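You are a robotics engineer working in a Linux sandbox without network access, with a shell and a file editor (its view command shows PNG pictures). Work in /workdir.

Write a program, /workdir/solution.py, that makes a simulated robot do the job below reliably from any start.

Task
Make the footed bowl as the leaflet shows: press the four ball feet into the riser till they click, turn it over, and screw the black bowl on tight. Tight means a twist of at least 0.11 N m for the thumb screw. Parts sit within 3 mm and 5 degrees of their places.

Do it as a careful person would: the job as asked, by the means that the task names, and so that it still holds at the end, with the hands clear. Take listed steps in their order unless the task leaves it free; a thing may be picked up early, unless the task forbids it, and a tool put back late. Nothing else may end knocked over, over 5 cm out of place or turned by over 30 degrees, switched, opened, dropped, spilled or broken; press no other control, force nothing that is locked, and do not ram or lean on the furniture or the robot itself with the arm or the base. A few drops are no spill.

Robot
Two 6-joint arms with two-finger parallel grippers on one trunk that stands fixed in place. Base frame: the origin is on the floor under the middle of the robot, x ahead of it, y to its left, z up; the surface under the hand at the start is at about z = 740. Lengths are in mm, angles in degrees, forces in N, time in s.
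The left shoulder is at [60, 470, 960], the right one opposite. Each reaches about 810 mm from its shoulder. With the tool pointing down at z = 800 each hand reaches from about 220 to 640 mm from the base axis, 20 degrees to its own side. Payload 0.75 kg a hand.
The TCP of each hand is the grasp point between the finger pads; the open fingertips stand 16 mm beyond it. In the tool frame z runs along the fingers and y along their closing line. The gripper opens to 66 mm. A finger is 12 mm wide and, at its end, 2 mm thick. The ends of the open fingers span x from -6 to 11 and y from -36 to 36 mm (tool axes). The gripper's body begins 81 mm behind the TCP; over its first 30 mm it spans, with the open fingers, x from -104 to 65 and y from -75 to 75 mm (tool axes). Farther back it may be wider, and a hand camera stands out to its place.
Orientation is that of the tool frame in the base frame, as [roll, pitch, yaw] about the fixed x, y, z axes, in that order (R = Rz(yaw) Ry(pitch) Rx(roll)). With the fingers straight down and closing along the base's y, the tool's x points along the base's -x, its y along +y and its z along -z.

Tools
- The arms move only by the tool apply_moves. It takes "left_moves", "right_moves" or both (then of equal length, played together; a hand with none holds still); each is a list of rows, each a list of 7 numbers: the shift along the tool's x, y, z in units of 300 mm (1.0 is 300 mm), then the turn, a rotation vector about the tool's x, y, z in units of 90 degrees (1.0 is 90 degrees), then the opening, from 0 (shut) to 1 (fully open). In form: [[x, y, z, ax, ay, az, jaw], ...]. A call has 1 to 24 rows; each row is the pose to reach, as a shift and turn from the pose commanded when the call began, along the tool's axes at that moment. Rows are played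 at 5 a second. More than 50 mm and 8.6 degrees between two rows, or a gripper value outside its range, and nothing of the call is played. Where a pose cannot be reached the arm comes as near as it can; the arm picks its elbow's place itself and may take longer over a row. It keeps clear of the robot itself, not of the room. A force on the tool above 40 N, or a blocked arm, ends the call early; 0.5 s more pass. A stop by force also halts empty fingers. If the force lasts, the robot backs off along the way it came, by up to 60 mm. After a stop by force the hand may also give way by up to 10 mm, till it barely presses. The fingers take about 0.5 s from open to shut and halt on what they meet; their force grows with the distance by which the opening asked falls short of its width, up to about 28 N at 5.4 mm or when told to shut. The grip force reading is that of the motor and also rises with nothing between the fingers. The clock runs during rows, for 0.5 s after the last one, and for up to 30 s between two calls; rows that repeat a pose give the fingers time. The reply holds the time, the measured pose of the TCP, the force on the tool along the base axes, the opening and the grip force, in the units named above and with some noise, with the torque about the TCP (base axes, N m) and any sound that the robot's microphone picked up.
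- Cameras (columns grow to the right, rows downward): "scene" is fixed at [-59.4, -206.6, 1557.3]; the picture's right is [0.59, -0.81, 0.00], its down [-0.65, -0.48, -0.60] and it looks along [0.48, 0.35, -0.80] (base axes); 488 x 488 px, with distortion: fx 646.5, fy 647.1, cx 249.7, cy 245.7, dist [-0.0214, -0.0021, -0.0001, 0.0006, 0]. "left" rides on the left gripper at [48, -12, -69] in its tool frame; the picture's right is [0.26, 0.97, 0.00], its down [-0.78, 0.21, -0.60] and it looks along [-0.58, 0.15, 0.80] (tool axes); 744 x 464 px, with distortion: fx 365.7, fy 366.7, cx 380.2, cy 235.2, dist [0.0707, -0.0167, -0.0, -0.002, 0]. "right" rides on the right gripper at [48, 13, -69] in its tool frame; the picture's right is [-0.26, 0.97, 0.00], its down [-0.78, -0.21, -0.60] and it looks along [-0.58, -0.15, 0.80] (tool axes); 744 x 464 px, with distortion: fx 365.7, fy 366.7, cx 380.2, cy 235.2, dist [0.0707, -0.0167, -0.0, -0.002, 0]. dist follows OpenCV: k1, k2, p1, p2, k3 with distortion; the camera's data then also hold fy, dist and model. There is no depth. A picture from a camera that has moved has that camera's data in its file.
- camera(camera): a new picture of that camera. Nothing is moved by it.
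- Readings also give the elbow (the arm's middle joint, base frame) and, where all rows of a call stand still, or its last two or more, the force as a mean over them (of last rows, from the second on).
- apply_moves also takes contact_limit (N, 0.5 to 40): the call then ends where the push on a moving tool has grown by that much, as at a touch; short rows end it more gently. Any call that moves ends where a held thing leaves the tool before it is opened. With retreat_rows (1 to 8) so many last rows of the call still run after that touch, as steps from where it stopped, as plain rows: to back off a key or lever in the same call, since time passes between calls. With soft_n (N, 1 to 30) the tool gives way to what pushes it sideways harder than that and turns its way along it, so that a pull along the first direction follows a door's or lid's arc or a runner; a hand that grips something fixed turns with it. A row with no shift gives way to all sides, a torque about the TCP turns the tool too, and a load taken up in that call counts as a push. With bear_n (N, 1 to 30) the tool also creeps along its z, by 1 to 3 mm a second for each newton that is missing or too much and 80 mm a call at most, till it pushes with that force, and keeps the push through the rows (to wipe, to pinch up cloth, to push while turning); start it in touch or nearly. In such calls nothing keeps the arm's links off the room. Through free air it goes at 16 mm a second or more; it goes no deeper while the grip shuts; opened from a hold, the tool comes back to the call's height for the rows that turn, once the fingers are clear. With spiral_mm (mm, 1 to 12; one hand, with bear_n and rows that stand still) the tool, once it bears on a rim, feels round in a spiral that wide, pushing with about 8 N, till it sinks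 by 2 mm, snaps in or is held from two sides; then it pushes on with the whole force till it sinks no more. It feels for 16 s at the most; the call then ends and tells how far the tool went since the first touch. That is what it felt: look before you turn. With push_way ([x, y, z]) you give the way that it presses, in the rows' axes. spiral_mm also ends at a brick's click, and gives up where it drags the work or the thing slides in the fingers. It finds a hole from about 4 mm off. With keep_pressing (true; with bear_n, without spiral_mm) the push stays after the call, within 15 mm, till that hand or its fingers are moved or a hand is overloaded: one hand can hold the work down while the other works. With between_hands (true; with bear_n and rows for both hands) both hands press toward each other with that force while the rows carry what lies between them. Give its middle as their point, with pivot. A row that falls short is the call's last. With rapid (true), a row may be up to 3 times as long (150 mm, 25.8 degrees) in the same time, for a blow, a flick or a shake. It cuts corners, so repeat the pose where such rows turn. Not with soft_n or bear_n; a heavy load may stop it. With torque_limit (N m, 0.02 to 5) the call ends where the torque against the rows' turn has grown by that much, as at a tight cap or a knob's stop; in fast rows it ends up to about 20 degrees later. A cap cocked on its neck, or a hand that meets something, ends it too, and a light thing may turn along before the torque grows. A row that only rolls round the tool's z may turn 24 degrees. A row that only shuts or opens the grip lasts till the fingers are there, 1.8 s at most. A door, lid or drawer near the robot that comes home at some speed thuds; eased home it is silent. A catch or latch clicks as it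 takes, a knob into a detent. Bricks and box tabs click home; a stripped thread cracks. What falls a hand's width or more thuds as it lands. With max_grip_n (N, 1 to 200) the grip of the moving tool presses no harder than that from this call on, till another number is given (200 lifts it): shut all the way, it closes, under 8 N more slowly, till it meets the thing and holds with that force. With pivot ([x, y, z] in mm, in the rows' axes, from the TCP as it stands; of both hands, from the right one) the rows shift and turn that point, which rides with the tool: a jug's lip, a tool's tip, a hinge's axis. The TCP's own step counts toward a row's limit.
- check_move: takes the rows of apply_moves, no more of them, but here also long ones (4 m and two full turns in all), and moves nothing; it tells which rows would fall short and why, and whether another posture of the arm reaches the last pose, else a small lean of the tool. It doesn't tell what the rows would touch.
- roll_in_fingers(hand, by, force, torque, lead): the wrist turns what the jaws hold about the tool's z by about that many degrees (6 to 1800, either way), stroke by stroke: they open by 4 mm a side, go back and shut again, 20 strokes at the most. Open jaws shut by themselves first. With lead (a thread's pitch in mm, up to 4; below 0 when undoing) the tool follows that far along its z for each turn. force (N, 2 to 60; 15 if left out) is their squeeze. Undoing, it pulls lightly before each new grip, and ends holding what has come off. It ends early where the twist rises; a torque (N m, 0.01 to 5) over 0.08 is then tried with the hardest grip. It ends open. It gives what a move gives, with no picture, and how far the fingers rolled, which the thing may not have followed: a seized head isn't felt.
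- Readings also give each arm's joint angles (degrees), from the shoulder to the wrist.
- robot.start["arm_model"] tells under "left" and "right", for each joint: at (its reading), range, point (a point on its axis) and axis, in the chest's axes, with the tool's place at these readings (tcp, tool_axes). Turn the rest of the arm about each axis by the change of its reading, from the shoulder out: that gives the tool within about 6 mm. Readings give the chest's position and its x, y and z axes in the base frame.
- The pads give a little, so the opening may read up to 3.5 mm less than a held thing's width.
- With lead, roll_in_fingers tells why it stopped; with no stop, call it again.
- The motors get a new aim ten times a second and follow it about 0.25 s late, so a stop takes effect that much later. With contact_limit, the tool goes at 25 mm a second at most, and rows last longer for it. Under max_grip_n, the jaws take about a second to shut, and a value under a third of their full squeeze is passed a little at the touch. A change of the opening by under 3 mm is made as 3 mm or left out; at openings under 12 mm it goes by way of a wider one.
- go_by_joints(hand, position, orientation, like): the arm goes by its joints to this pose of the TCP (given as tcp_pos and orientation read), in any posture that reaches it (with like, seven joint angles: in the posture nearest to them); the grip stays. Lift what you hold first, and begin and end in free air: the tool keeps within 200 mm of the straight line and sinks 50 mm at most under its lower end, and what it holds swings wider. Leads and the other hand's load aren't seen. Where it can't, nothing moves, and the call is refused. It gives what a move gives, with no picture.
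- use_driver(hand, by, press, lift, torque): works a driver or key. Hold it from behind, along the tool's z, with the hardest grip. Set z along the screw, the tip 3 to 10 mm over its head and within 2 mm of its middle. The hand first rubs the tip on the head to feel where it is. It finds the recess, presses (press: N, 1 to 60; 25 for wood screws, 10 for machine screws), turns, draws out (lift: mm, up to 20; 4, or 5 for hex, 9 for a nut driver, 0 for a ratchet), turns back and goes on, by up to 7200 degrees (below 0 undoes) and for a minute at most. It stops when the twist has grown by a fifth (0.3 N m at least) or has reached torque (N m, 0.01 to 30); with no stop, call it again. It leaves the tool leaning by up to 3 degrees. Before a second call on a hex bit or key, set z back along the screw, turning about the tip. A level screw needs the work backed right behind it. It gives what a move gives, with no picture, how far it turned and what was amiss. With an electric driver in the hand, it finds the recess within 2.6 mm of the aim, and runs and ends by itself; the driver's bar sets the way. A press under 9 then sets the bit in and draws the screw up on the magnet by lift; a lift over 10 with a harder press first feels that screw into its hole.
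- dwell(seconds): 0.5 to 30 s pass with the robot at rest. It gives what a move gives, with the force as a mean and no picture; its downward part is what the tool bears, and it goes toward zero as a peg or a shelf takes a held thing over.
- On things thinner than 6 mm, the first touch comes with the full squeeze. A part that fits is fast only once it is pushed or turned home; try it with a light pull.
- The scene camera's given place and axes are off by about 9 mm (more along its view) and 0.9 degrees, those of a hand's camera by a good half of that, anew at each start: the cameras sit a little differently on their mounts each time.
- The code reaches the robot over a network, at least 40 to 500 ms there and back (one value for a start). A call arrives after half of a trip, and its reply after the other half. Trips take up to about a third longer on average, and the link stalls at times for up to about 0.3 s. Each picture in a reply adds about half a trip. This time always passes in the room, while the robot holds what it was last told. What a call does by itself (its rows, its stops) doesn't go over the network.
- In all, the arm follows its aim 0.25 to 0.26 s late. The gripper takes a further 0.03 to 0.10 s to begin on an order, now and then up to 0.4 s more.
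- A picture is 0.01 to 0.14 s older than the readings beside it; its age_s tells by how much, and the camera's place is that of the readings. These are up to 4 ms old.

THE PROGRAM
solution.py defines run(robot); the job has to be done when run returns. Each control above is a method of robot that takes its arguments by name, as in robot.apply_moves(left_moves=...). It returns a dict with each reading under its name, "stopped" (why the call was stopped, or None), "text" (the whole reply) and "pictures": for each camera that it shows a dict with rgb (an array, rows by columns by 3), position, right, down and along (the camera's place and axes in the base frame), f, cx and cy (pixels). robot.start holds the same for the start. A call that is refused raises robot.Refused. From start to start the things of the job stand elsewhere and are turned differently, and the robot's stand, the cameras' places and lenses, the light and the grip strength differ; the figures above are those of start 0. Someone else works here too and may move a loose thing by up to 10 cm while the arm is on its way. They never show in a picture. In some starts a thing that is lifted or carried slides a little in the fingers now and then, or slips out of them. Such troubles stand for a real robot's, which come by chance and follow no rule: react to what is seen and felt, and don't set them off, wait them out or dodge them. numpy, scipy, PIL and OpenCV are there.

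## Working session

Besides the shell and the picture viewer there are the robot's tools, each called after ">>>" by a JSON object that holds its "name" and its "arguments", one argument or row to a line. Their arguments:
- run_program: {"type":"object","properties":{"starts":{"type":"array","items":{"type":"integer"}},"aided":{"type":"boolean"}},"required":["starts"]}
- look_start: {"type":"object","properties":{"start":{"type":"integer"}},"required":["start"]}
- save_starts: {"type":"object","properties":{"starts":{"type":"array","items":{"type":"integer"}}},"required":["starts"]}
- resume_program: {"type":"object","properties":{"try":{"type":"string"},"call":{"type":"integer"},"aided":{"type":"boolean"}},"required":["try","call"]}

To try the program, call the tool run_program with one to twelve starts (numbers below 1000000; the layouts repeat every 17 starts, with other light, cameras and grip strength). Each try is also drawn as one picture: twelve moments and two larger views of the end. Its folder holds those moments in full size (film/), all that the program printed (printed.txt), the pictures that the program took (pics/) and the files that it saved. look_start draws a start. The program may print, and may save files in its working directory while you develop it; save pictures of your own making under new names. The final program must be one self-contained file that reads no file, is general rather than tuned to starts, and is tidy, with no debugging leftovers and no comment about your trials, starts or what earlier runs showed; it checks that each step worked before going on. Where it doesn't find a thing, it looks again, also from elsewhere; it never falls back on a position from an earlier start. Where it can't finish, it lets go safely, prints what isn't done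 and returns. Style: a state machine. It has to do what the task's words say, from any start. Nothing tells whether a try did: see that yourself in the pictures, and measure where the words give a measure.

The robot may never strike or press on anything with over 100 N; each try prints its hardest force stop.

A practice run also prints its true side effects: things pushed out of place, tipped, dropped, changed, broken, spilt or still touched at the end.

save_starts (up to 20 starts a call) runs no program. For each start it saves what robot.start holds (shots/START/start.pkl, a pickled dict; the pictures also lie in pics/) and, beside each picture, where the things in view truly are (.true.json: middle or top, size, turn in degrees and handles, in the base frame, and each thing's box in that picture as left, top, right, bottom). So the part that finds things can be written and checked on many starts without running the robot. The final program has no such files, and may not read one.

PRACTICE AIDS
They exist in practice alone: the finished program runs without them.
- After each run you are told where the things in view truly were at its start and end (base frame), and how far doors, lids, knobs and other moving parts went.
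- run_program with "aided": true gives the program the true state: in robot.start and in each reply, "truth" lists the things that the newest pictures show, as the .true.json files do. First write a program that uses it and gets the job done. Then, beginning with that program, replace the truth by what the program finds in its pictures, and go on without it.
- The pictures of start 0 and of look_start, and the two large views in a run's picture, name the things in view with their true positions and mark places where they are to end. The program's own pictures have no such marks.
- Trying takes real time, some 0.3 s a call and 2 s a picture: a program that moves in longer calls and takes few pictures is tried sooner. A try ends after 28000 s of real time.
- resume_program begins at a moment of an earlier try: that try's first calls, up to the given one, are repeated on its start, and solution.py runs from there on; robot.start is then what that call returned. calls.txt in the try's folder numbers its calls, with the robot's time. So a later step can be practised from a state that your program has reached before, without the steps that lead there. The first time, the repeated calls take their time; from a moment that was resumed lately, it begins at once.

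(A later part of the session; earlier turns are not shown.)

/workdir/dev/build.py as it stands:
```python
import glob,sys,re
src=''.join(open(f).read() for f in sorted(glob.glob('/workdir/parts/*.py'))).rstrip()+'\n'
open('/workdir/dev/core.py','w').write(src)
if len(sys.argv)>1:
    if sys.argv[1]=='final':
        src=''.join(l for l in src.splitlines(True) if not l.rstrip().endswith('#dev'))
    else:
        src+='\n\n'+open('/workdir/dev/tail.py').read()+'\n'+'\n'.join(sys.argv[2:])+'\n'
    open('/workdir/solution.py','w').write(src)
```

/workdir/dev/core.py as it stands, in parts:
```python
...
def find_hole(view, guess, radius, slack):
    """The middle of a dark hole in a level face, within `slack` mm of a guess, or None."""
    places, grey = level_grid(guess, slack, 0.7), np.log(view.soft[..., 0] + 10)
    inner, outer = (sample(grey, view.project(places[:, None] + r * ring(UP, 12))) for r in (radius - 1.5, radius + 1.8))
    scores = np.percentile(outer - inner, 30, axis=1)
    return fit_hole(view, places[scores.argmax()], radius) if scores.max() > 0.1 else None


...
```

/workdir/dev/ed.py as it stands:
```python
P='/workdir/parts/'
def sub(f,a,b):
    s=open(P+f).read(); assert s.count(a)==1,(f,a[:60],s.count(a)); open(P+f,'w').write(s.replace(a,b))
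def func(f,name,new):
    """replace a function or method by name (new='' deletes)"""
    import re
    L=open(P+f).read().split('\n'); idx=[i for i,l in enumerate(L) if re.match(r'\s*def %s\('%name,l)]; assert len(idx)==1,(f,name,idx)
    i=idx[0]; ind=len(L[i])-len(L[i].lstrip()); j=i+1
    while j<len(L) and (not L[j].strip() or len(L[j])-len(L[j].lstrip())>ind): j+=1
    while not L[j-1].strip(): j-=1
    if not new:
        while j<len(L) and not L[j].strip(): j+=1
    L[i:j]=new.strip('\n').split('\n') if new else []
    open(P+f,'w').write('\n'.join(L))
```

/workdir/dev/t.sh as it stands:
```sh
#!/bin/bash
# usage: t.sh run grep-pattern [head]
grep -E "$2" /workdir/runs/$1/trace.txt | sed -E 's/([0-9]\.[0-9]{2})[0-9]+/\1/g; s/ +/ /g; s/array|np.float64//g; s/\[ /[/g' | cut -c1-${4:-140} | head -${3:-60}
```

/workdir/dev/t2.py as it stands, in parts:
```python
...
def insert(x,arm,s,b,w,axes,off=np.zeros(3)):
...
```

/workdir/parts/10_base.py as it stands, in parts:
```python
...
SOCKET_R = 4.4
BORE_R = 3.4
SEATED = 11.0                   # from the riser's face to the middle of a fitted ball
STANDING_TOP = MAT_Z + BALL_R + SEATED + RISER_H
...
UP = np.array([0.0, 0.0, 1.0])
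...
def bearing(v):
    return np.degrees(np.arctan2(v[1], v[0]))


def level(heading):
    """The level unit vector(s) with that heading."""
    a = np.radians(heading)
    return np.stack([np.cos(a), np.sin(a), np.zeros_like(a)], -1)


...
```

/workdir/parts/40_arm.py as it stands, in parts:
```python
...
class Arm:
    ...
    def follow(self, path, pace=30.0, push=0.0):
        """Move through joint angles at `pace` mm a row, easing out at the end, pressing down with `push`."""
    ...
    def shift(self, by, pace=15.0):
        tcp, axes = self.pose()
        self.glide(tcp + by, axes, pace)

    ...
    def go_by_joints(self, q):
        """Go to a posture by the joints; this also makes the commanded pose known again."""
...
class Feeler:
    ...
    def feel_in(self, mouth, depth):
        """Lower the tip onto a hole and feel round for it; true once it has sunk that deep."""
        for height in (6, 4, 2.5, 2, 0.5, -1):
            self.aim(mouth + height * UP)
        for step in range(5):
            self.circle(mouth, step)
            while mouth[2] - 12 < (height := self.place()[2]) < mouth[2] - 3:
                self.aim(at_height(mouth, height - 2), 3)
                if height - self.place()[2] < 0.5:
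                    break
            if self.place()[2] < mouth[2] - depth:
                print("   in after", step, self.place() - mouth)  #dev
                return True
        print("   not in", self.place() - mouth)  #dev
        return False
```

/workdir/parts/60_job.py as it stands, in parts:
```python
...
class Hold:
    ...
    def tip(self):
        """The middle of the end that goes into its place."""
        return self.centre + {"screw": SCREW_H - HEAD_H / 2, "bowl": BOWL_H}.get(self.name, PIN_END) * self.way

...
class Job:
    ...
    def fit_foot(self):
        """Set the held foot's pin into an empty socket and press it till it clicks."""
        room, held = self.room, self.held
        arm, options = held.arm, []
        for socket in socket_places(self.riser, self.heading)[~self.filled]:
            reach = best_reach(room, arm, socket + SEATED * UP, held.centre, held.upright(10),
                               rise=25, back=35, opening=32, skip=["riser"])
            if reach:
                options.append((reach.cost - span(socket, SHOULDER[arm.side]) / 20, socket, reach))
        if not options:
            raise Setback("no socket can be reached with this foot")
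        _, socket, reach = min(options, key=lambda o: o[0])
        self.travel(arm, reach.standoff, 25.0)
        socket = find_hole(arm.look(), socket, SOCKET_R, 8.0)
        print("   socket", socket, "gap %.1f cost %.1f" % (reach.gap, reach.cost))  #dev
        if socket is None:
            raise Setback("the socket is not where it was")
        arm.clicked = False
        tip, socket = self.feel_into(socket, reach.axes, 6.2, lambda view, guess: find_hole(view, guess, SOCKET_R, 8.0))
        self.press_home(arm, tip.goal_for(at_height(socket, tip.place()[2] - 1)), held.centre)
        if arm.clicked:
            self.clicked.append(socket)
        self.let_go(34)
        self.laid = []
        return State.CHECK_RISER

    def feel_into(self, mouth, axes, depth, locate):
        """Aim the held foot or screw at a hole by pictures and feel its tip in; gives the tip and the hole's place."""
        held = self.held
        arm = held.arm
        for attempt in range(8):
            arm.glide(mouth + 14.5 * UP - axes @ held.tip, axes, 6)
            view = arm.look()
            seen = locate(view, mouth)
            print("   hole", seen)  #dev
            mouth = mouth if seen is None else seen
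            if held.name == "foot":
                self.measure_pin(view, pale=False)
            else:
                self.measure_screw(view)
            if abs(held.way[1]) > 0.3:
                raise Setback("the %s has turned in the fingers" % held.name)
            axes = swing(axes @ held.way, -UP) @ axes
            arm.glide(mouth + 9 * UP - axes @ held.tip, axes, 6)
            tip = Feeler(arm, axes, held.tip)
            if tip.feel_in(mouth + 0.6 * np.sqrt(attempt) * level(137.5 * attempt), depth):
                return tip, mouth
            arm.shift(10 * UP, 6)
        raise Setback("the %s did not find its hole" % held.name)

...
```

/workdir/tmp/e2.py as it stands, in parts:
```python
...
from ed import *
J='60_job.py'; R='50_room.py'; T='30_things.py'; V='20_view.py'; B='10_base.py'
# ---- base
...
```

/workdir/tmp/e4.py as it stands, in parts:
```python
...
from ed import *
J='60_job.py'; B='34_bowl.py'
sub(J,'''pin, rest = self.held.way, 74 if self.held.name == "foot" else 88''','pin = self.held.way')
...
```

>>> {"name": "resume_program", "arguments": {
  "try": "034_start39",
  "call": 62
}}

```text
start 39: the program ran to its end; ended at 376 s after 216 calls; force stops 0; side effects: ball foot is still touched; picture: runs/040_start39/film.png
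truly, at the start (base frame, mm): round riser middle [382.0, 242.0, 758.0], turned -93.0 degrees; black bowl middle [424.0, 391.0, 774.0], turned 175.0 degrees; ball foot middle [399.0, -130.0, 751.0], turned -32.0 degrees; ball foot middle [322.0, 396.0, 760.0], turned -124.0 degrees; ball foot middle [359.0, 151.0, 760.0], turned 176.0 degrees; ball foot middle [288.0, -148.0, 750.0], turned 46.0 degrees; thumb screw middle [423.0, 49.0, 770.0], turned -93.0 degrees; bowl project board middle [472.0, 237.0, 752.0], turned -93.0 degrees; bowl leaflet middle [646.0, 229.0, 882.0], turned -93.0 degrees; teal t-shirt middle [428.0, -339.0, 772.0], its own corners (two of the hem, then the upper outer ends) [[403.0, -366.0, 741.0], [413.0, -307.0, 741.0], [398.0, -248.0, 741.0], [472.0, -383.0, 741.0]], the middle of its top edge [443.0, -315.0, 801.0], 19% lying open
truly, at the end (base frame, mm): round riser middle [368.0, 277.0, 758.0], turned -119.0 degrees; black bowl middle [424.0, 391.0, 774.0], turned 175.0 degrees; ball foot middle [399.0, -130.0, 751.0], turned -32.0 degrees; ball foot middle [382.0, 240.0, 790.0], turned 156.0 degrees; ball foot middle [359.0, 151.0, 760.0], turned 176.0 degrees; ball foot middle [288.0, -148.0, 750.0], turned 46.0 degrees; thumb screw middle [423.0, 49.0, 770.0], turned -93.0 degrees; bowl project board middle [472.0, 237.0, 752.0], turned -93.0 degrees; bowl leaflet middle [646.0, 229.0, 882.0], turned -93.0 degrees; teal t-shirt middle [428.0, -339.0, 772.0], its own corners (two of the hem, then the upper outer ends) [[403.0, -366.0, 741.0], [413.0, -307.0, 741.0], [398.0, -248.0, 741.0], [472.0, -383.0, 741.0]], the middle of its top edge [443.0, -315.0, 801.0], 19% lying open; beige diamond middle [385.0, -717.0, 748.0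], turned -68.0 degrees; black diamond middle [460.0, -717.0, 757.0], turned -106.0 degrees; beige diamond middle [310.0, -717.0, 748.0], turned -94.0 degrees
REFUSED go_by_joints it found no way there; nothing moved
{1.6: [1, 2, 0, 0], 0: [1, 3, 2, 2], 0.8: [0, 1, 1, 1], 2.4: [1, 1, 1, 'x']}
```

```bash
cd /workdir; dev/t.sh 040_start39 '^[012]' 60 100 | paste - - - - | cut -c1-200; python3 dev/build.py dev 'RESUME="034_start27/081_FIT_FOOT"' "$(cat tmp/exp_fit4.py)"
```

```text
1.6 1 [-0.4 0.8 -9.3] [396.1 205.6 767. ]	0 1 [-1.4 -0.5 -9.3] [393.9 208.1 767. ]	0.8 0 [0.1 0.7 -7.9] [390. 208.6 767. ]	2.4 1 [0.3 1. -8. ] [388.4 210.7 767. ]
1.6 2 [-0.5 0.3 -8.1] [387.1 211.9 767. ]	0 3 [0.1 0.4 -6.8] [384. 214.5 767. ]	0.8 1 [0.2 -0.3 -9.6] [381.7 216.3 767. ]	2.4 1 [0.9 0.6 -6.5] [378.9 217.9 767. ]
1.6 0 [2.1 -0.4 -6.4] [378.8 220. 767. ]	0 2 [-1.8 3. -8.6] [379.3 219.8 767. ]	0.8 1 [-1. 1.4 -8.3] [375.1 223.7 767. ]	2.4 1 [0.7 0.4 -9.2] [370.6 226.5 767. ]
1.6 0 [1.3 -1. -7.8] [368.6 228.6 767. ]	0 2 [-1.3 1.5 -8.2] [368.7 228.3 767. ]	0.8 1 [1. -0.5 -9.6] [366.7 231.5 767. ]	2.4 x [3.8 -1.9 0.2] [365.7 231.4 767. ]
```

>>> {"name": "resume_program", "arguments": {
  "try": "034_start27",
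  "call": 81
}}

```text
start 27: the program ran to its end; ended at 190 s after 13 calls; force stops 0; side effects: ball foot is still touched; picture: runs/041_start27/film.png
truly, at the start (base frame, mm): round riser middle [389.0, 159.0, 758.0], turned -94.0 degrees; black bowl middle [452.0, 317.0, 774.0], turned -36.0 degrees; ball foot middle [267.0, 57.0, 760.0], turned 157.0 degrees; ball foot middle [417.0, 17.0, 760.0], turned -59.0 degrees; ball foot middle [353.0, -38.0, 760.0], turned 152.0 degrees; ball foot middle [334.0, -140.0, 756.0], turned -43.0 degrees; thumb screw middle [425.0, -34.0, 770.0], turned -94.0 degrees; bowl project board middle [479.0, 153.0, 752.0], turned -94.0 degrees; bowl leaflet middle [652.0, 140.0, 882.0], turned -94.0 degrees; teal t-shirt middle [428.0, -339.0, 772.0], its own corners (two of the hem, then the upper outer ends) [[403.0, -366.0, 741.0], [413.0, -307.0, 741.0], [398.0, -248.0, 741.0], [472.0, -383.0, 741.0]], the middle of its top edge [443.0, -315.0, 801.0], 19% lying open
truly, at the end (base frame, mm): round riser middle [388.0, 159.0, 758.0], turned -94.0 degrees; black bowl middle [452.0, 317.0, 774.0], turned -36.0 degrees; ball foot middle [413.0, 131.0, 773.0], turned 158.0 degrees; ball foot middle [417.0, 17.0, 760.0], turned -59.0 degrees; ball foot middle [353.0, -38.0, 760.0], turned 152.0 degrees; ball foot middle [334.0, -140.0, 756.0], turned -43.0 degrees; thumb screw middle [425.0, -34.0, 770.0], turned -94.0 degrees; bowl project board middle [479.0, 153.0, 752.0], turned -94.0 degrees; bowl leaflet middle [652.0, 140.0, 882.0], turned -94.0 degrees; teal t-shirt middle [428.0, -339.0, 772.0], its own corners (two of the hem, then the upper outer ends) [[403.0, -366.0, 741.0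], [413.0, -307.0, 741.0], [398.0, -248.0, 741.0], [472.0, -383.0, 741.0]], the middle of its top edge [443.0, -315.0, 801.0], 19% lying open; beige diamond middle [385.0, -717.0, 748.0], turned -68.0 degrees; black diamond middle [460.0, -717.0, 757.0], turned -106.0 degrees; beige diamond middle [310.0, -717.0, 748.0], turned -94.0 degrees
{1.6: [0]}
```

```bash
cd /workdir; dev/t.sh 041_start27 '^[012]' 60 100 | paste - - - - | cut -c1-200; python3 dev/build.py dev 'RESUME="034_start24/177_FIT_FOOT"' "$(cat tmp/exp_fit4.py)"
```

```text
1.6 0 [0.4 1.4 -11.1] [396.6 124.6 767. ]			
```

>>> {"name": "resume_program", "arguments": {
  "try": "034_start24",
  "call": 177
}}

```text
start 24: the program ran to its end; ended at 767 s after 262 calls; force stops 0; side effects: ball foot is still touched; picture: runs/042_start24/film.png
truly, at the start (base frame, mm): round riser middle [380.0, 183.0, 758.0], turned -95.0 degrees; black bowl middle [410.0, 377.0, 774.0], turned 39.0 degrees; ball foot middle [237.0, -30.0, 760.0], turned 65.0 degrees; ball foot middle [392.0, -99.0, 757.0], turned 113.0 degrees; ball foot middle [476.0, 192.0, 760.0], turned -131.0 degrees; ball foot middle [297.0, 258.0, 760.0], turned 161.0 degrees; thumb screw middle [413.0, -11.0, 770.0], turned -95.0 degrees; bowl project board middle [470.0, 174.0, 752.0], turned -95.0 degrees; teal t-shirt middle [428.0, -389.0, 772.0], its own corners (two of the hem, then the upper outer ends) [[403.0, -416.0, 741.0], [413.0, -357.0, 741.0], [398.0, -298.0, 741.0], [472.0, -433.0, 741.0]], the middle of its top edge [443.0, -365.0, 801.0], 19% lying open; bowl leaflet middle [643.0, 159.0, 882.0], turned -95.0 degrees
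truly, at the end (base frame, mm): round riser middle [396.0, 183.0, 758.0], turned -96.0 degrees; black bowl middle [410.0, 376.0, 774.0], turned 39.0 degrees; ball foot middle [366.0, 157.0, 793.0], turned 67.0 degrees; ball foot middle [392.0, -100.0, 757.0], turned 112.0 degrees; ball foot middle [420.0, 153.0, 773.0], turned 127.0 degrees; thumb screw middle [413.0, -12.0, 770.0], turned -95.0 degrees; bowl project board middle [470.0, 174.0, 752.0], turned -95.0 degrees; bowl leaflet middle [643.0, 158.0, 882.0], turned -95.0 degrees; teal t-shirt middle [428.0, -389.0, 772.0], its own corners (two of the hem, then the upper outer ends) [[403.0, -416.0, 741.0], [413.0, -357.0, 741.0], [398.0, -298.0, 741.0], [472.0, -433.0, 741.0]], the middle of its top edge [443.0, -365.0, 801.0], 19% lying open; beige diamond middle [385.0, -767.0, 748.0], turned -68.0 degrees; black diamond middle [460.0, -767.0, 757.0], turned -106.0 degrees; beige diamond middle [310.0, -767.0, 748.0], turned -94.0 degrees
{1.6: [2, 'x', 'x', 4], 0: ['x', 'x', 'x', 'x'], 0.8: [2, 'x', 'x', 'x'], 2.4: [0, 'x', 'x', 0]}
```

```bash
cd /workdir; python3 - <<'E'
import sys; sys.path.insert(0,'/workdir/dev')
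from ed import sub, func
J='60_job.py'; A='40_arm.py'
sub(A,'< mouth[2] - 3:','< mouth[2] - 1.3:')
sub(J,'''            if tip.feel_in(mouth + 0.6 * np.sqrt(attempt) * level(137.5 * attempt), depth):
''','''            away = bearing(mouth - view.pos)
            offset = beyond * level(away) + 0.6 * np.sqrt(attempt) * level(away + 137.5 * (attempt - 1))
            if tip.feel_in(mouth + offset, depth):
''')
sub(J,'def feel_into(self, mouth, axes, depth, locate):','def feel_into(self, mouth, axes, depth, locate, beyond=0.0):')
sub(J,'''        tip, socket = self.feel_into(socket, reach.axes, 6.2, lambda view, guess: find_hole(view, guess, SOCKET_R, 8.0))
''','''        tip, socket = self.feel_into(socket, reach.axes, 6.2, lambda view, guess: find_hole(view, guess, SOCKET_R, 8.0),
                                     SOCKET_BEYOND)
''')
sub('10_base.py','''BORE_R = 3.4
''','''SOCKET_BEYOND = 1.6             # seen aslant, a chamfered socket lies this far beyond its dark patch
BORE_R = 3.4
''')
E
cat > tmp/exp_gj.py <<'E'
def EXPERIMENT(job):
    arm=job.left; arm.shift(60*UP); q0=arm.q; _brief.append('q0 %s'%q0); res=[]
    def go(q):
        t=job.robot.t
        try: arm.go_by_joints(np.array(q,float)); res.append('ok %s t%.1f'%(arm.q-q,job.robot.t-t)); return True
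        except job.robot.Refused as e: res.append('refused'); return False
    a=np.array([57.3,25.5,81.4,-95,-19.3,-18.2]); arm.follow([a],30)
    for b in ([59,20,87.9,-56.9,14.2,39.2],[59,20,87.9,-50,25,45],[59,20,87.9,-45,40,50],[57.3,25.5,81.4,-95,20,-18.2],[57.3,25.5,81.4,-95,-40,-18.2],[57.3,25.5,81.4,-60,-19,10]):
        if go(b): go(a)
    _brief.append('\n'.join(res))
E
python3 dev/build.py dev 'RESUME="034_start16/128_FIT_FOOT"' "$(cat tmp/exp_gj.py)"
```

```text
(no output)
```

>>> {"name": "resume_program", "arguments": {
  "try": "034_start16",
  "call": 128
}}

```text
start 16: the program ran to its end; ended at 295 s after 11 calls; force stops 0; side effects: ball foot is still touched; picture: runs/043_start16/film.png
truly, at the start (base frame, mm): round riser middle [394.0, 35.0, 758.0], turned -88.0 degrees; black bowl middle [440.0, 272.0, 774.0], turned 105.0 degrees; ball foot middle [293.0, 212.0, 760.0], turned 21.0 degrees; ball foot middle [255.0, -324.0, 751.0], turned -21.0 degrees; ball foot middle [537.0, -35.0, 760.0], turned -32.0 degrees; ball foot middle [410.0, -126.0, 760.0], turned -72.0 degrees; thumb screw middle [450.0, -153.0, 770.0], turned -88.0 degrees; bowl project board middle [484.0, 38.0, 752.0], turned -88.0 degrees; bowl leaflet middle [657.0, 43.0, 882.0], turned -88.0 degrees
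truly, at the end (base frame, mm): round riser middle [394.0, 35.0, 758.0], turned -88.0 degrees; black bowl middle [440.0, 272.0, 774.0], turned 105.0 degrees; ball foot middle [301.0, 209.0, 759.0], turned 0.0 degrees; ball foot middle [537.0, -35.0, 760.0], turned -32.0 degrees; ball foot middle [372.0, -117.0, 1065.0], turned 47.0 degrees; thumb screw middle [450.0, -153.0, 770.0], turned -88.0 degrees; teal t-shirt middle [428.0, -488.0, 772.0], its own corners (two of the hem, then the upper outer ends) [[403.0, -516.0, 741.0], [414.0, -457.0, 741.0], [398.0, -398.0, 741.0], [473.0, -533.0, 741.0]], the middle of its top edge [443.0, -465.0, 801.0], 19% lying open; bowl project board middle [484.0, 38.0, 752.0], turned -88.0 degrees; bowl leaflet middle [657.0, 43.0, 882.0], turned -88.0 degrees
REFUSED go_by_joints it found no way there; nothing moved
REFUSED go_by_joints it found no way there; nothing moved
REFUSED go_by_joints it found no way there; nothing moved
q0 [  54.9   40.3   68.5 -153.8  -76.1  -99.4]
refused
refused
refused
ok [ 0.1 -0.3  0.1 -0.3 -0.1  0.7] t2.2
ok [ 0.1 -0.3  0.   0.4  0.1  0.3] t1.7
ok [ 0.1 -0.3  0.   0.1  0.4  0.7] t1.3
ok [ 0.1 -0.3  0.  -0.8 -0.5  1.3] t1.3
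ok [ 0.1 -0.3  0.  -0.3 -0.1  0.3] t1.6
ok [ 0.1 -0.3  0.   1.3 -0.1 -0. ] t1.6
```

```bash
cd /workdir; wc -l parts/*.py; cat parts/40_arm.py
```

```text
   209 parts/10_base.py
   226 parts/20_view.py
   141 parts/30_things.py
   125 parts/32_riser.py
   176 parts/34_bowl.py
   360 parts/40_arm.py
   226 parts/50_room.py
  1112 parts/60_job.py
  2575 total

# ---------------------------------------------------------------------- arms

class Calibration:
    """A Kalman filter for the errors between an arm's readings and its true pose."""

    JOINTS, TILT, MOUNT, AIM = slice(0, 5), slice(5, 7), slice(7, 10), slice(10, 13)
    HEADING, ORIGIN, LIFT, LOCAL = 13, slice(14, 16), 16, slice(17, 23)
    LOCAL_SIZE = np.array([0.6, 0.6, 0.6, 0.12, 0.12, 0.12])

    def __init__(self, side, mount, aim):
        self.side, self.mount, self.aim = side, mount, aim
        self.x = np.zeros(23)
        self.spread = np.diag(np.r_[0.7, 0.7, 3, 3, 3, 0.5, 0.5, 5, 5, 5, 0.5, 0.5, 0.5,
                                    3, 30, 30, 3, self.LOCAL_SIZE] ** 2)
        self.grid_fits = 0
        self.finger_fits = 0
        self.settled = False
        self.border = -180.0
        self.last = None

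    def frame(self, x):
        """The rotation and shift from the arm's own frame to that of the mat's grid."""
        root, pivot, back = SHOULDER[self.side], np.array([400.0, 0, 0]), rot_z(-x[self.HEADING])
        rotation = back @ turn([*x[self.TILT], 0])
        return rotation, pivot + back @ (root - pivot) - rotation @ root + [*-x[self.ORIGIN], x[self.LIFT]]

    def tool(self, q, x=None):
        """The true TCP and tool axes at these joint readings."""
        x = self.x if x is None else x
        tcp, axes = linkage(self.side, q + np.r_[0, x[self.JOINTS]])[:2]
        (rotation, shift), local = self.frame(x), x[self.LOCAL]
        return rotation @ tcp + shift + local[:3], turn(local[3:]) @ rotation @ axes

    def camera(self, q, x=None):
        x = self.x if x is None else x
        tcp, axes = self.tool(q, x)
        axes = axes @ turn(x[self.AIM])
        return tcp + axes @ (self.mount + x[self.MOUNT]), axes @ self.aim

    def postures(self, tcp, axes, reserve=0.0):
        """The joint readings within the joints' ranges at which the tool truly has this pose."""
        (rotation, shift), local = self.frame(self.x), self.x[self.LOCAL]
        found = postures(self.side, rotation.T @ (tcp - shift - local[:3]), rotation.T @ turn(local[3:]).T @ axes)
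        found = [q - np.r_[0, self.x[self.JOINTS]] for q in found]
        return [q for q in found if np.all(q > JOINT_LOW - reserve) and np.all(q < JOINT_HIGH + reserve)]

    def learn(self, slopes, change, left):
        """Take in that quantities with these slopes changed so, and have this covariance left."""
        before = slopes @ self.spread @ slopes.T
        gain = self.spread @ slopes.T @ np.linalg.inv(before)
        self.x = self.x + gain @ change
        self.spread = self.spread - gain @ (before - left) @ gain.T

    def fade(self, q):
        """Errors that belong to one posture fade as the arm leaves it."""
        keep = np.ones(len(self.x))
        keep[self.LOCAL] = 0.9 * np.exp(-length(q - (q if self.last is None else self.last)) / 40)
        self.x = self.x * keep
        self.spread = self.spread * np.outer(keep, keep)
        self.spread[self.LOCAL, self.LOCAL] += np.diag((1 - keep[self.LOCAL] ** 2) * self.LOCAL_SIZE ** 2)
        self.last = q

    def loosen(self):
        """Allow that the mat has slid a little."""
        self.spread[self.ORIGIN, self.ORIGIN] += 3.0 ** 2 * np.eye(2)
        self.spread[self.HEADING, self.HEADING] += 0.7 ** 2

    def see_fingers(self, view, q, width):
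        view.pos, view.axes = self.camera(q)
        tcp, axes = self.tool(q)
        shift = fit_fingertips(view, tcp, axes, width)
        if shift is None:
            return
        slopes = np.eye(len(self.x))[self.MOUNT]
        before = slopes @ self.spread @ slopes.T
        if shift @ np.linalg.solve(before + np.eye(3), shift) < 25:
            left = np.linalg.inv(np.linalg.inv(before) + np.eye(3) / 0.6 ** 2)
            self.learn(slopes, left @ shift / 0.6 ** 2, left)
            self.finger_fits += 1

    def see_grid(self, view, q):
        view.pos, view.axes = self.camera(q)
        lines = grid_lines(view, self.border)
        if lines is None or (self.grid_fits == 0 and len(lines[0]) < 600):
            return False
        if self.grid_fits == 0:
            self.x[self.HEADING] += grid_heading(view, lines)
        pos, axes = self.camera(q)
        slopes = np.zeros((6, len(self.x)))
        for k, step in enumerate(0.05 * np.eye(len(self.x))):
            p, r = self.camera(q, self.x + step)
            slopes[:, k] = np.r_[p - pos, turn_of(r @ axes.T)] / 0.05
        if not self.settled:
            self.spread[self.ORIGIN, self.ORIGIN] += 30.0 ** 2 * np.eye(2)
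        fit = fit_grid(lines, pos - MAT_Z * UP, axes, slopes @ self.spread @ slopes.T)
        if fit is None:
            return False
        self.learn(slopes, *fit)
        for _ in range(2):
            p, r = self.camera(q)
            rest = np.r_[pos + fit[0][:3] - p, turn_of(turn(fit[0][3:]) @ axes @ r.T)]
            self.learn(slopes, rest, slopes @ self.spread @ slopes.T)
        self.grid_fits += 1
        return True


class Arm:
    """One arm: its readings, its camera, and moves that allow for sag and friction."""

    HEAVY_POINT = np.array([-6.0, 0, -123])
    SAG = np.array([0, 2.89, 1.45, 11.1, 6.2, 108])               # degrees for each metre of its lever
    STIFFNESS = np.array([1.35, 4.6, 4.0, 1.15, 1.6, 0.5])        # N m for each degree
    FRICTION = np.array([0.35, -0.05, 0.31, 0.08, 0.1, 0.33])     # degrees
    LOAD_FRICTION = np.array([0, 0.54, 0.2, 0, 0, 0])

    def __init__(self, robot, side, readings):
        self.robot, self.side, self.readings = robot, side, readings
        view = View(robot.start["pictures"][side])
        tcp, axes = self.read_pose()
        self.cal = Calibration(side, axes.T @ (view.pos - tcp), axes.T @ view.axes)
        self.aimed = self.q - self.sag(self.q)
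        self.goal, self.way = self.q, np.zeros(6)
        self.opening = min(self.width, FULL_OPEN)
        self.astray, self.clicked = False, False
        free = np.pad(~finger_mask(view, tcp, axes, FULL_OPEN), 1).astype(np.uint8)
        self.blank, self.window = view, cv2.distanceTransform(free, cv2.DIST_L2, 3)[1:-1, 1:-1]

    def reading(self, name):
        return np.array(self.readings[self.side + "_" + name], float)

    def read_pose(self):
        roll, pitch, yaw = self.reading("orientation")
        return self.reading("tcp_pos"), rot_z(yaw) @ rot_y(pitch) @ rot_x(roll)

    @property
    def q(self):
        return joints_at(self.side, *self.read_pose(), np.delete(self.reading("joint angles"), 2))

    @property
    def width(self):
        return float(self.reading("width"))

    def pose(self):
        return self.cal.tool(self.q)

    def look(self):
        """A picture from the hand camera, with the camera's true pose."""
        view = View(self.robot.camera(camera=self.side)["pictures"][self.side])
        axes = view.axes @ self.cal.aim.T
        q = joints_at(self.side, view.pos - axes @ self.cal.mount, axes, self.q)
        if self.cal.finger_fits < 4 and self.width > 60:
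            self.cal.see_fingers(view, q, self.width)
        view.q, (view.pos, view.axes) = q, self.cal.camera(q)
        view.fingers = finger_mask(view, *self.cal.tool(q), self.width)
        self.place(view)
        return view

    def place(self, view):
        """Give a picture its camera's true pose, learning from the grid in it."""
        self.cal.fade(view.q)
        view.on_grid = self.cal.see_grid(view, view.q)
        view.pos, view.axes = self.cal.camera(view.q)
        view.tool = self.cal.tool(view.q)

    def would_show(self, q, points):
        """Which points a picture from a posture would show well."""
        view = self.blank
        view.pos, view.axes = self.cal.camera(q)
        return (sample(self.window, view.project(points)) > 20) & (length(points - view.pos) < 1.5 * (view.pos[2] - MAT_Z))

    def slopes(self, q, point):
        """How a point of the tool shifts, in the arm's own frame, for a degree of each joint."""
        j = jacobian(self.side, q)
        return j[:3] + np.radians(np.cross(j[3:].T, linkage(self.side, q)[1] @ point)).T

    def sag(self, q):
        """How far the joints come to rest beyond their command, friction aside."""
        return -np.degrees(self.slopes(q, self.HEAVY_POINT)[2]) / 1000 * self.SAG

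    def command_for(self, q, push=0.0, point=np.zeros(3)):
        """The command that brings the joints to q, each moving its present way, while a point presses down."""
        lag = self.sag(q) + push * np.degrees(self.slopes(q, point)[2]) / 1000 / self.STIFFNESS
        friction = np.maximum(self.FRICTION + self.LOAD_FRICTION * np.abs(lag), 0.08)
        return q - lag + self.way * friction

    def lead(self):
        """How far the commanded TCP lies beyond the measured one."""
        return length(linkage(self.side, self.aimed)[0] - self.reading("tcp_pos"))

    def send(self, commands):
        """Play joint commands as rows of tool poses."""
        tcp, axes = linkage(self.side, self.aimed)[:2]
        rows = []
        for command in commands:
            p, r = linkage(self.side, command)[:2]
            rows.append([*(axes.T @ (p - tcp) / 300), *(turn_of(axes.T @ r) / 90), self.opening / FULL_OPEN])
        reply = self.robot.apply_moves(**{self.side + "_moves": np.array(rows).tolist()})
        self.aimed = commands[-1]
        self.take(reply)

    def take(self, reply):
        self.readings.update(reply)
        self.clicked |= any(line.startswith("heard") and ("snap" in line or "click" in line)
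                            for line in reply["text"].splitlines())
        if reply["stopped"] or "out of reach" in reply["text"]:
            self.astray = True
            raise Setback(reply["stopped"] or "the %s arm fell short" % self.side)

    def follow(self, path, pace=30.0, push=0.0):
        """Move through joint angles at `pace` mm a row, easing out at the end, pressing down with `push`."""
        path = np.vstack([self.q, path])
        steps = np.diff(path, axis=0)
        moves = [jacobian(self.side, q) @ step for q, step in zip(path, steps)]
        cost = [max(length(m[:3]) / pace, length(m[3:]) / min(6.0, pace / 3), np.abs(s).max() / 12, 1e-6)
                for m, s in zip(moves, steps)]
        marks = np.r_[0, np.cumsum(cost)]
        tail = np.array([0.9, 0.35, 0.1, 0.0])
        body = np.linspace(marks[-1], 0.9, max(int(np.ceil(marks[-1] - 0.9)), 0) + 1)[1:-1]
        commands, last = [], path[0]
        for left in np.r_[body, tail[tail < 0.8 * marks[-1]]]:
            q = np.array([np.interp(marks[-1] - left, marks, joint) for joint in path.T])
            moving = np.abs(q - last) > 0.04
            self.way = np.where(moving, np.sign(q - last), self.way)
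            last = np.where(moving, q, last)
            commands.append(self.command_for(q, push))
        self.goal = last
        commands = self.spaced(commands + commands[-1:])
        for k in range(0, len(commands), 24):
            self.send(commands[k:k + 24])

    def journey(self, path, pace):
        """Follow a way through free air and see that the hand arrives; rows cannot lead through a straight wrist."""
        if path[0, 4] * path[-1, 4] < 0:
            first, last = np.flatnonzero(np.abs(path[:, 4]) < 15)[[0, -1]]
            self.follow(path[:first + 1], pace)
            with suppress(self.robot.Refused):
                self.go_by_joints(path[last])
            path = path[last:]
        self.follow(path, pace)
        (tcp, axes), (wanted_tcp, wanted_axes) = self.read_pose(), linkage(self.side, path[-1])[:2]
        if length(tcp - wanted_tcp) > 28 or length(turn_of(axes @ wanted_axes.T)) > 5:
            self.astray = True
            raise Setback("the %s hand did not arrive" % self.side)

    def glide(self, tcp, axes, pace=15.0):
        """Move the tool straight to a pose."""
        self.follow(self.line_to((tcp, axes)), pace)

    def shift(self, by, pace=15.0):
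        tcp, axes = self.pose()
        self.glide(tcp + by, axes, pace)

    def back_off(self, distance, ways):
        """Move the tool along the first of these ways that the arm can go."""
        tcp, axes = self.pose()
        paths = [path for way in ways if (path := line_path(self, self.q, (tcp + distance * way, axes)))]
        if paths:
            self.follow(paths[0], 15.0)

    def line_to(self, *poses):
        path = line_path(self, self.q, *poses)
        if path is None:
            raise Setback("a pose is out of the arm's reach")
        return path

    def where(self, point):
        """The place of a point that is given in the tool's frame."""
        tcp, axes = self.pose()
        return tcp + axes @ point

    def step(self, q, push=0.0, point=np.zeros(3), rows=1):
        """A small move toward joint angles; only joints with some way to go change their way."""
        self.way = np.where(np.abs(q - self.goal) > 0.03, np.sign(q - self.goal), self.way)
        self.goal = np.where(np.abs(q - self.goal) > 0.03, q, self.goal)
        command = self.command_for(q, push, point)
        self.send(self.spaced([(self.aimed + command) / 2] + [command] * rows))

    def twist(self, by, pace=20.0, rest=0):
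        """Turn the last joint alone, clockwise about the way the fingers point; gives the torque against that."""
        change = np.r_[np.zeros(5), HANDED[self.side] * by]
        parts = int(abs(by) / pace) + 1
        self.send([self.aimed + change * min(k + 1, parts) / parts for k in range(parts + rest)])
        self.goal, self.way[5] = self.goal + change, np.sign(change[5])
        return -self.reading("moment") @ self.read_pose()[1][:, 2]

    def wrist_shift(self, q, point, shift):
        """The turn of the two light wrist joints that shifts a point of the tool sideways."""
        j = (self.cal.frame(self.cal.x)[0] @ self.slopes(q, point))[:2, 3:5]
        return np.r_[0, 0, 0, np.linalg.solve(j.T @ j + 0.1 * np.eye(2), j.T @ shift[:2]), 0]

    def spaced(self, commands):
        """The commands with more put between any two that are too far apart for a row."""
        out, last = [], self.aimed
        for command in commands:
            (p, r), (p0, r0) = linkage(self.side, command)[:2], linkage(self.side, last)[:2]
            parts = int(max(length(p - p0) / 45, length(turn_of(r @ r0.T)) / 8)) + 1
            out += [last + (command - last) * (k + 1) / parts for k in range(parts)]
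            last = command
        return out

    def go_by_joints(self, q):
        """Go to a posture by the joints; this also makes the commanded pose known again."""
        self.way = np.zeros(6)
        command = self.command_for(q)
        tcp, axes = linkage(self.side, command)[:2]
        orientation = Rotation.from_matrix(axes).as_euler("xyz", degrees=True)
        self.take(self.robot.go_by_joints(hand=self.side, position=tcp.tolist(), orientation=orientation.tolist(),
                                          like=np.insert(command, 2, 0).tolist()))
        self.aimed, self.goal, self.astray = command, q, False

    def grip(self, opening, rows=2):
        self.opening = opening
        self.send([self.aimed] * rows)

    def shut_on(self, name, least, most):
        """Shut the fingers, and see by their opening that they have the thing."""
        self.grip(0, 3)
        if not least < self.width < most:
            raise Setback("the fingers missed the " + name)


class Feeler:
    """Small, soft moves of a held thing's tip, kept on their aim by the light wrist joints."""

    def __init__(self, arm, axes, tip):
        self.arm, self.axes, self.tip = arm, axes, tip
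        self.trim = np.zeros(6)

    def place(self):
        return self.arm.where(self.tip)

    def goal_for(self, target):
        return self.arm.line_to((target - self.axes @ self.tip, self.axes))[-1] + self.trim

    def aim(self, target, push=0.0):
        self.arm.step(self.goal_for(target), push, self.tip)
        self.trim += 0.8 * self.arm.wrist_shift(self.arm.q, self.tip, target - self.place())

    def circle(self, middle, step):
        """One step of a spiral round a place, bearing lightly on what lies under the tip."""
        target = middle + 0.72 * np.sqrt(step) * level(175 * np.sqrt(step))
        self.aim(at_height(target, min(middle[2] - 2, self.place()[2] - 1.5)), 2)

    def feel_in(self, mouth, depth):
        """Lower the tip onto a hole and feel round for it; true once it has sunk that deep."""
        for height in (6, 4, 2.5, 2, 0.5, -1):
            self.aim(mouth + height * UP)
        for step in range(5):
            self.circle(mouth, step)
            while mouth[2] - 12 < (height := self.place()[2]) < mouth[2] - 1.3:
                self.aim(at_height(mouth, height - 2), 3)
                if height - self.place()[2] < 0.5:
                    break
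            if self.place()[2] < mouth[2] - depth:
                print("   in after", step, self.place() - mouth)  #dev
                return True
        print("   not in", self.place() - mouth)  #dev
        return False
```

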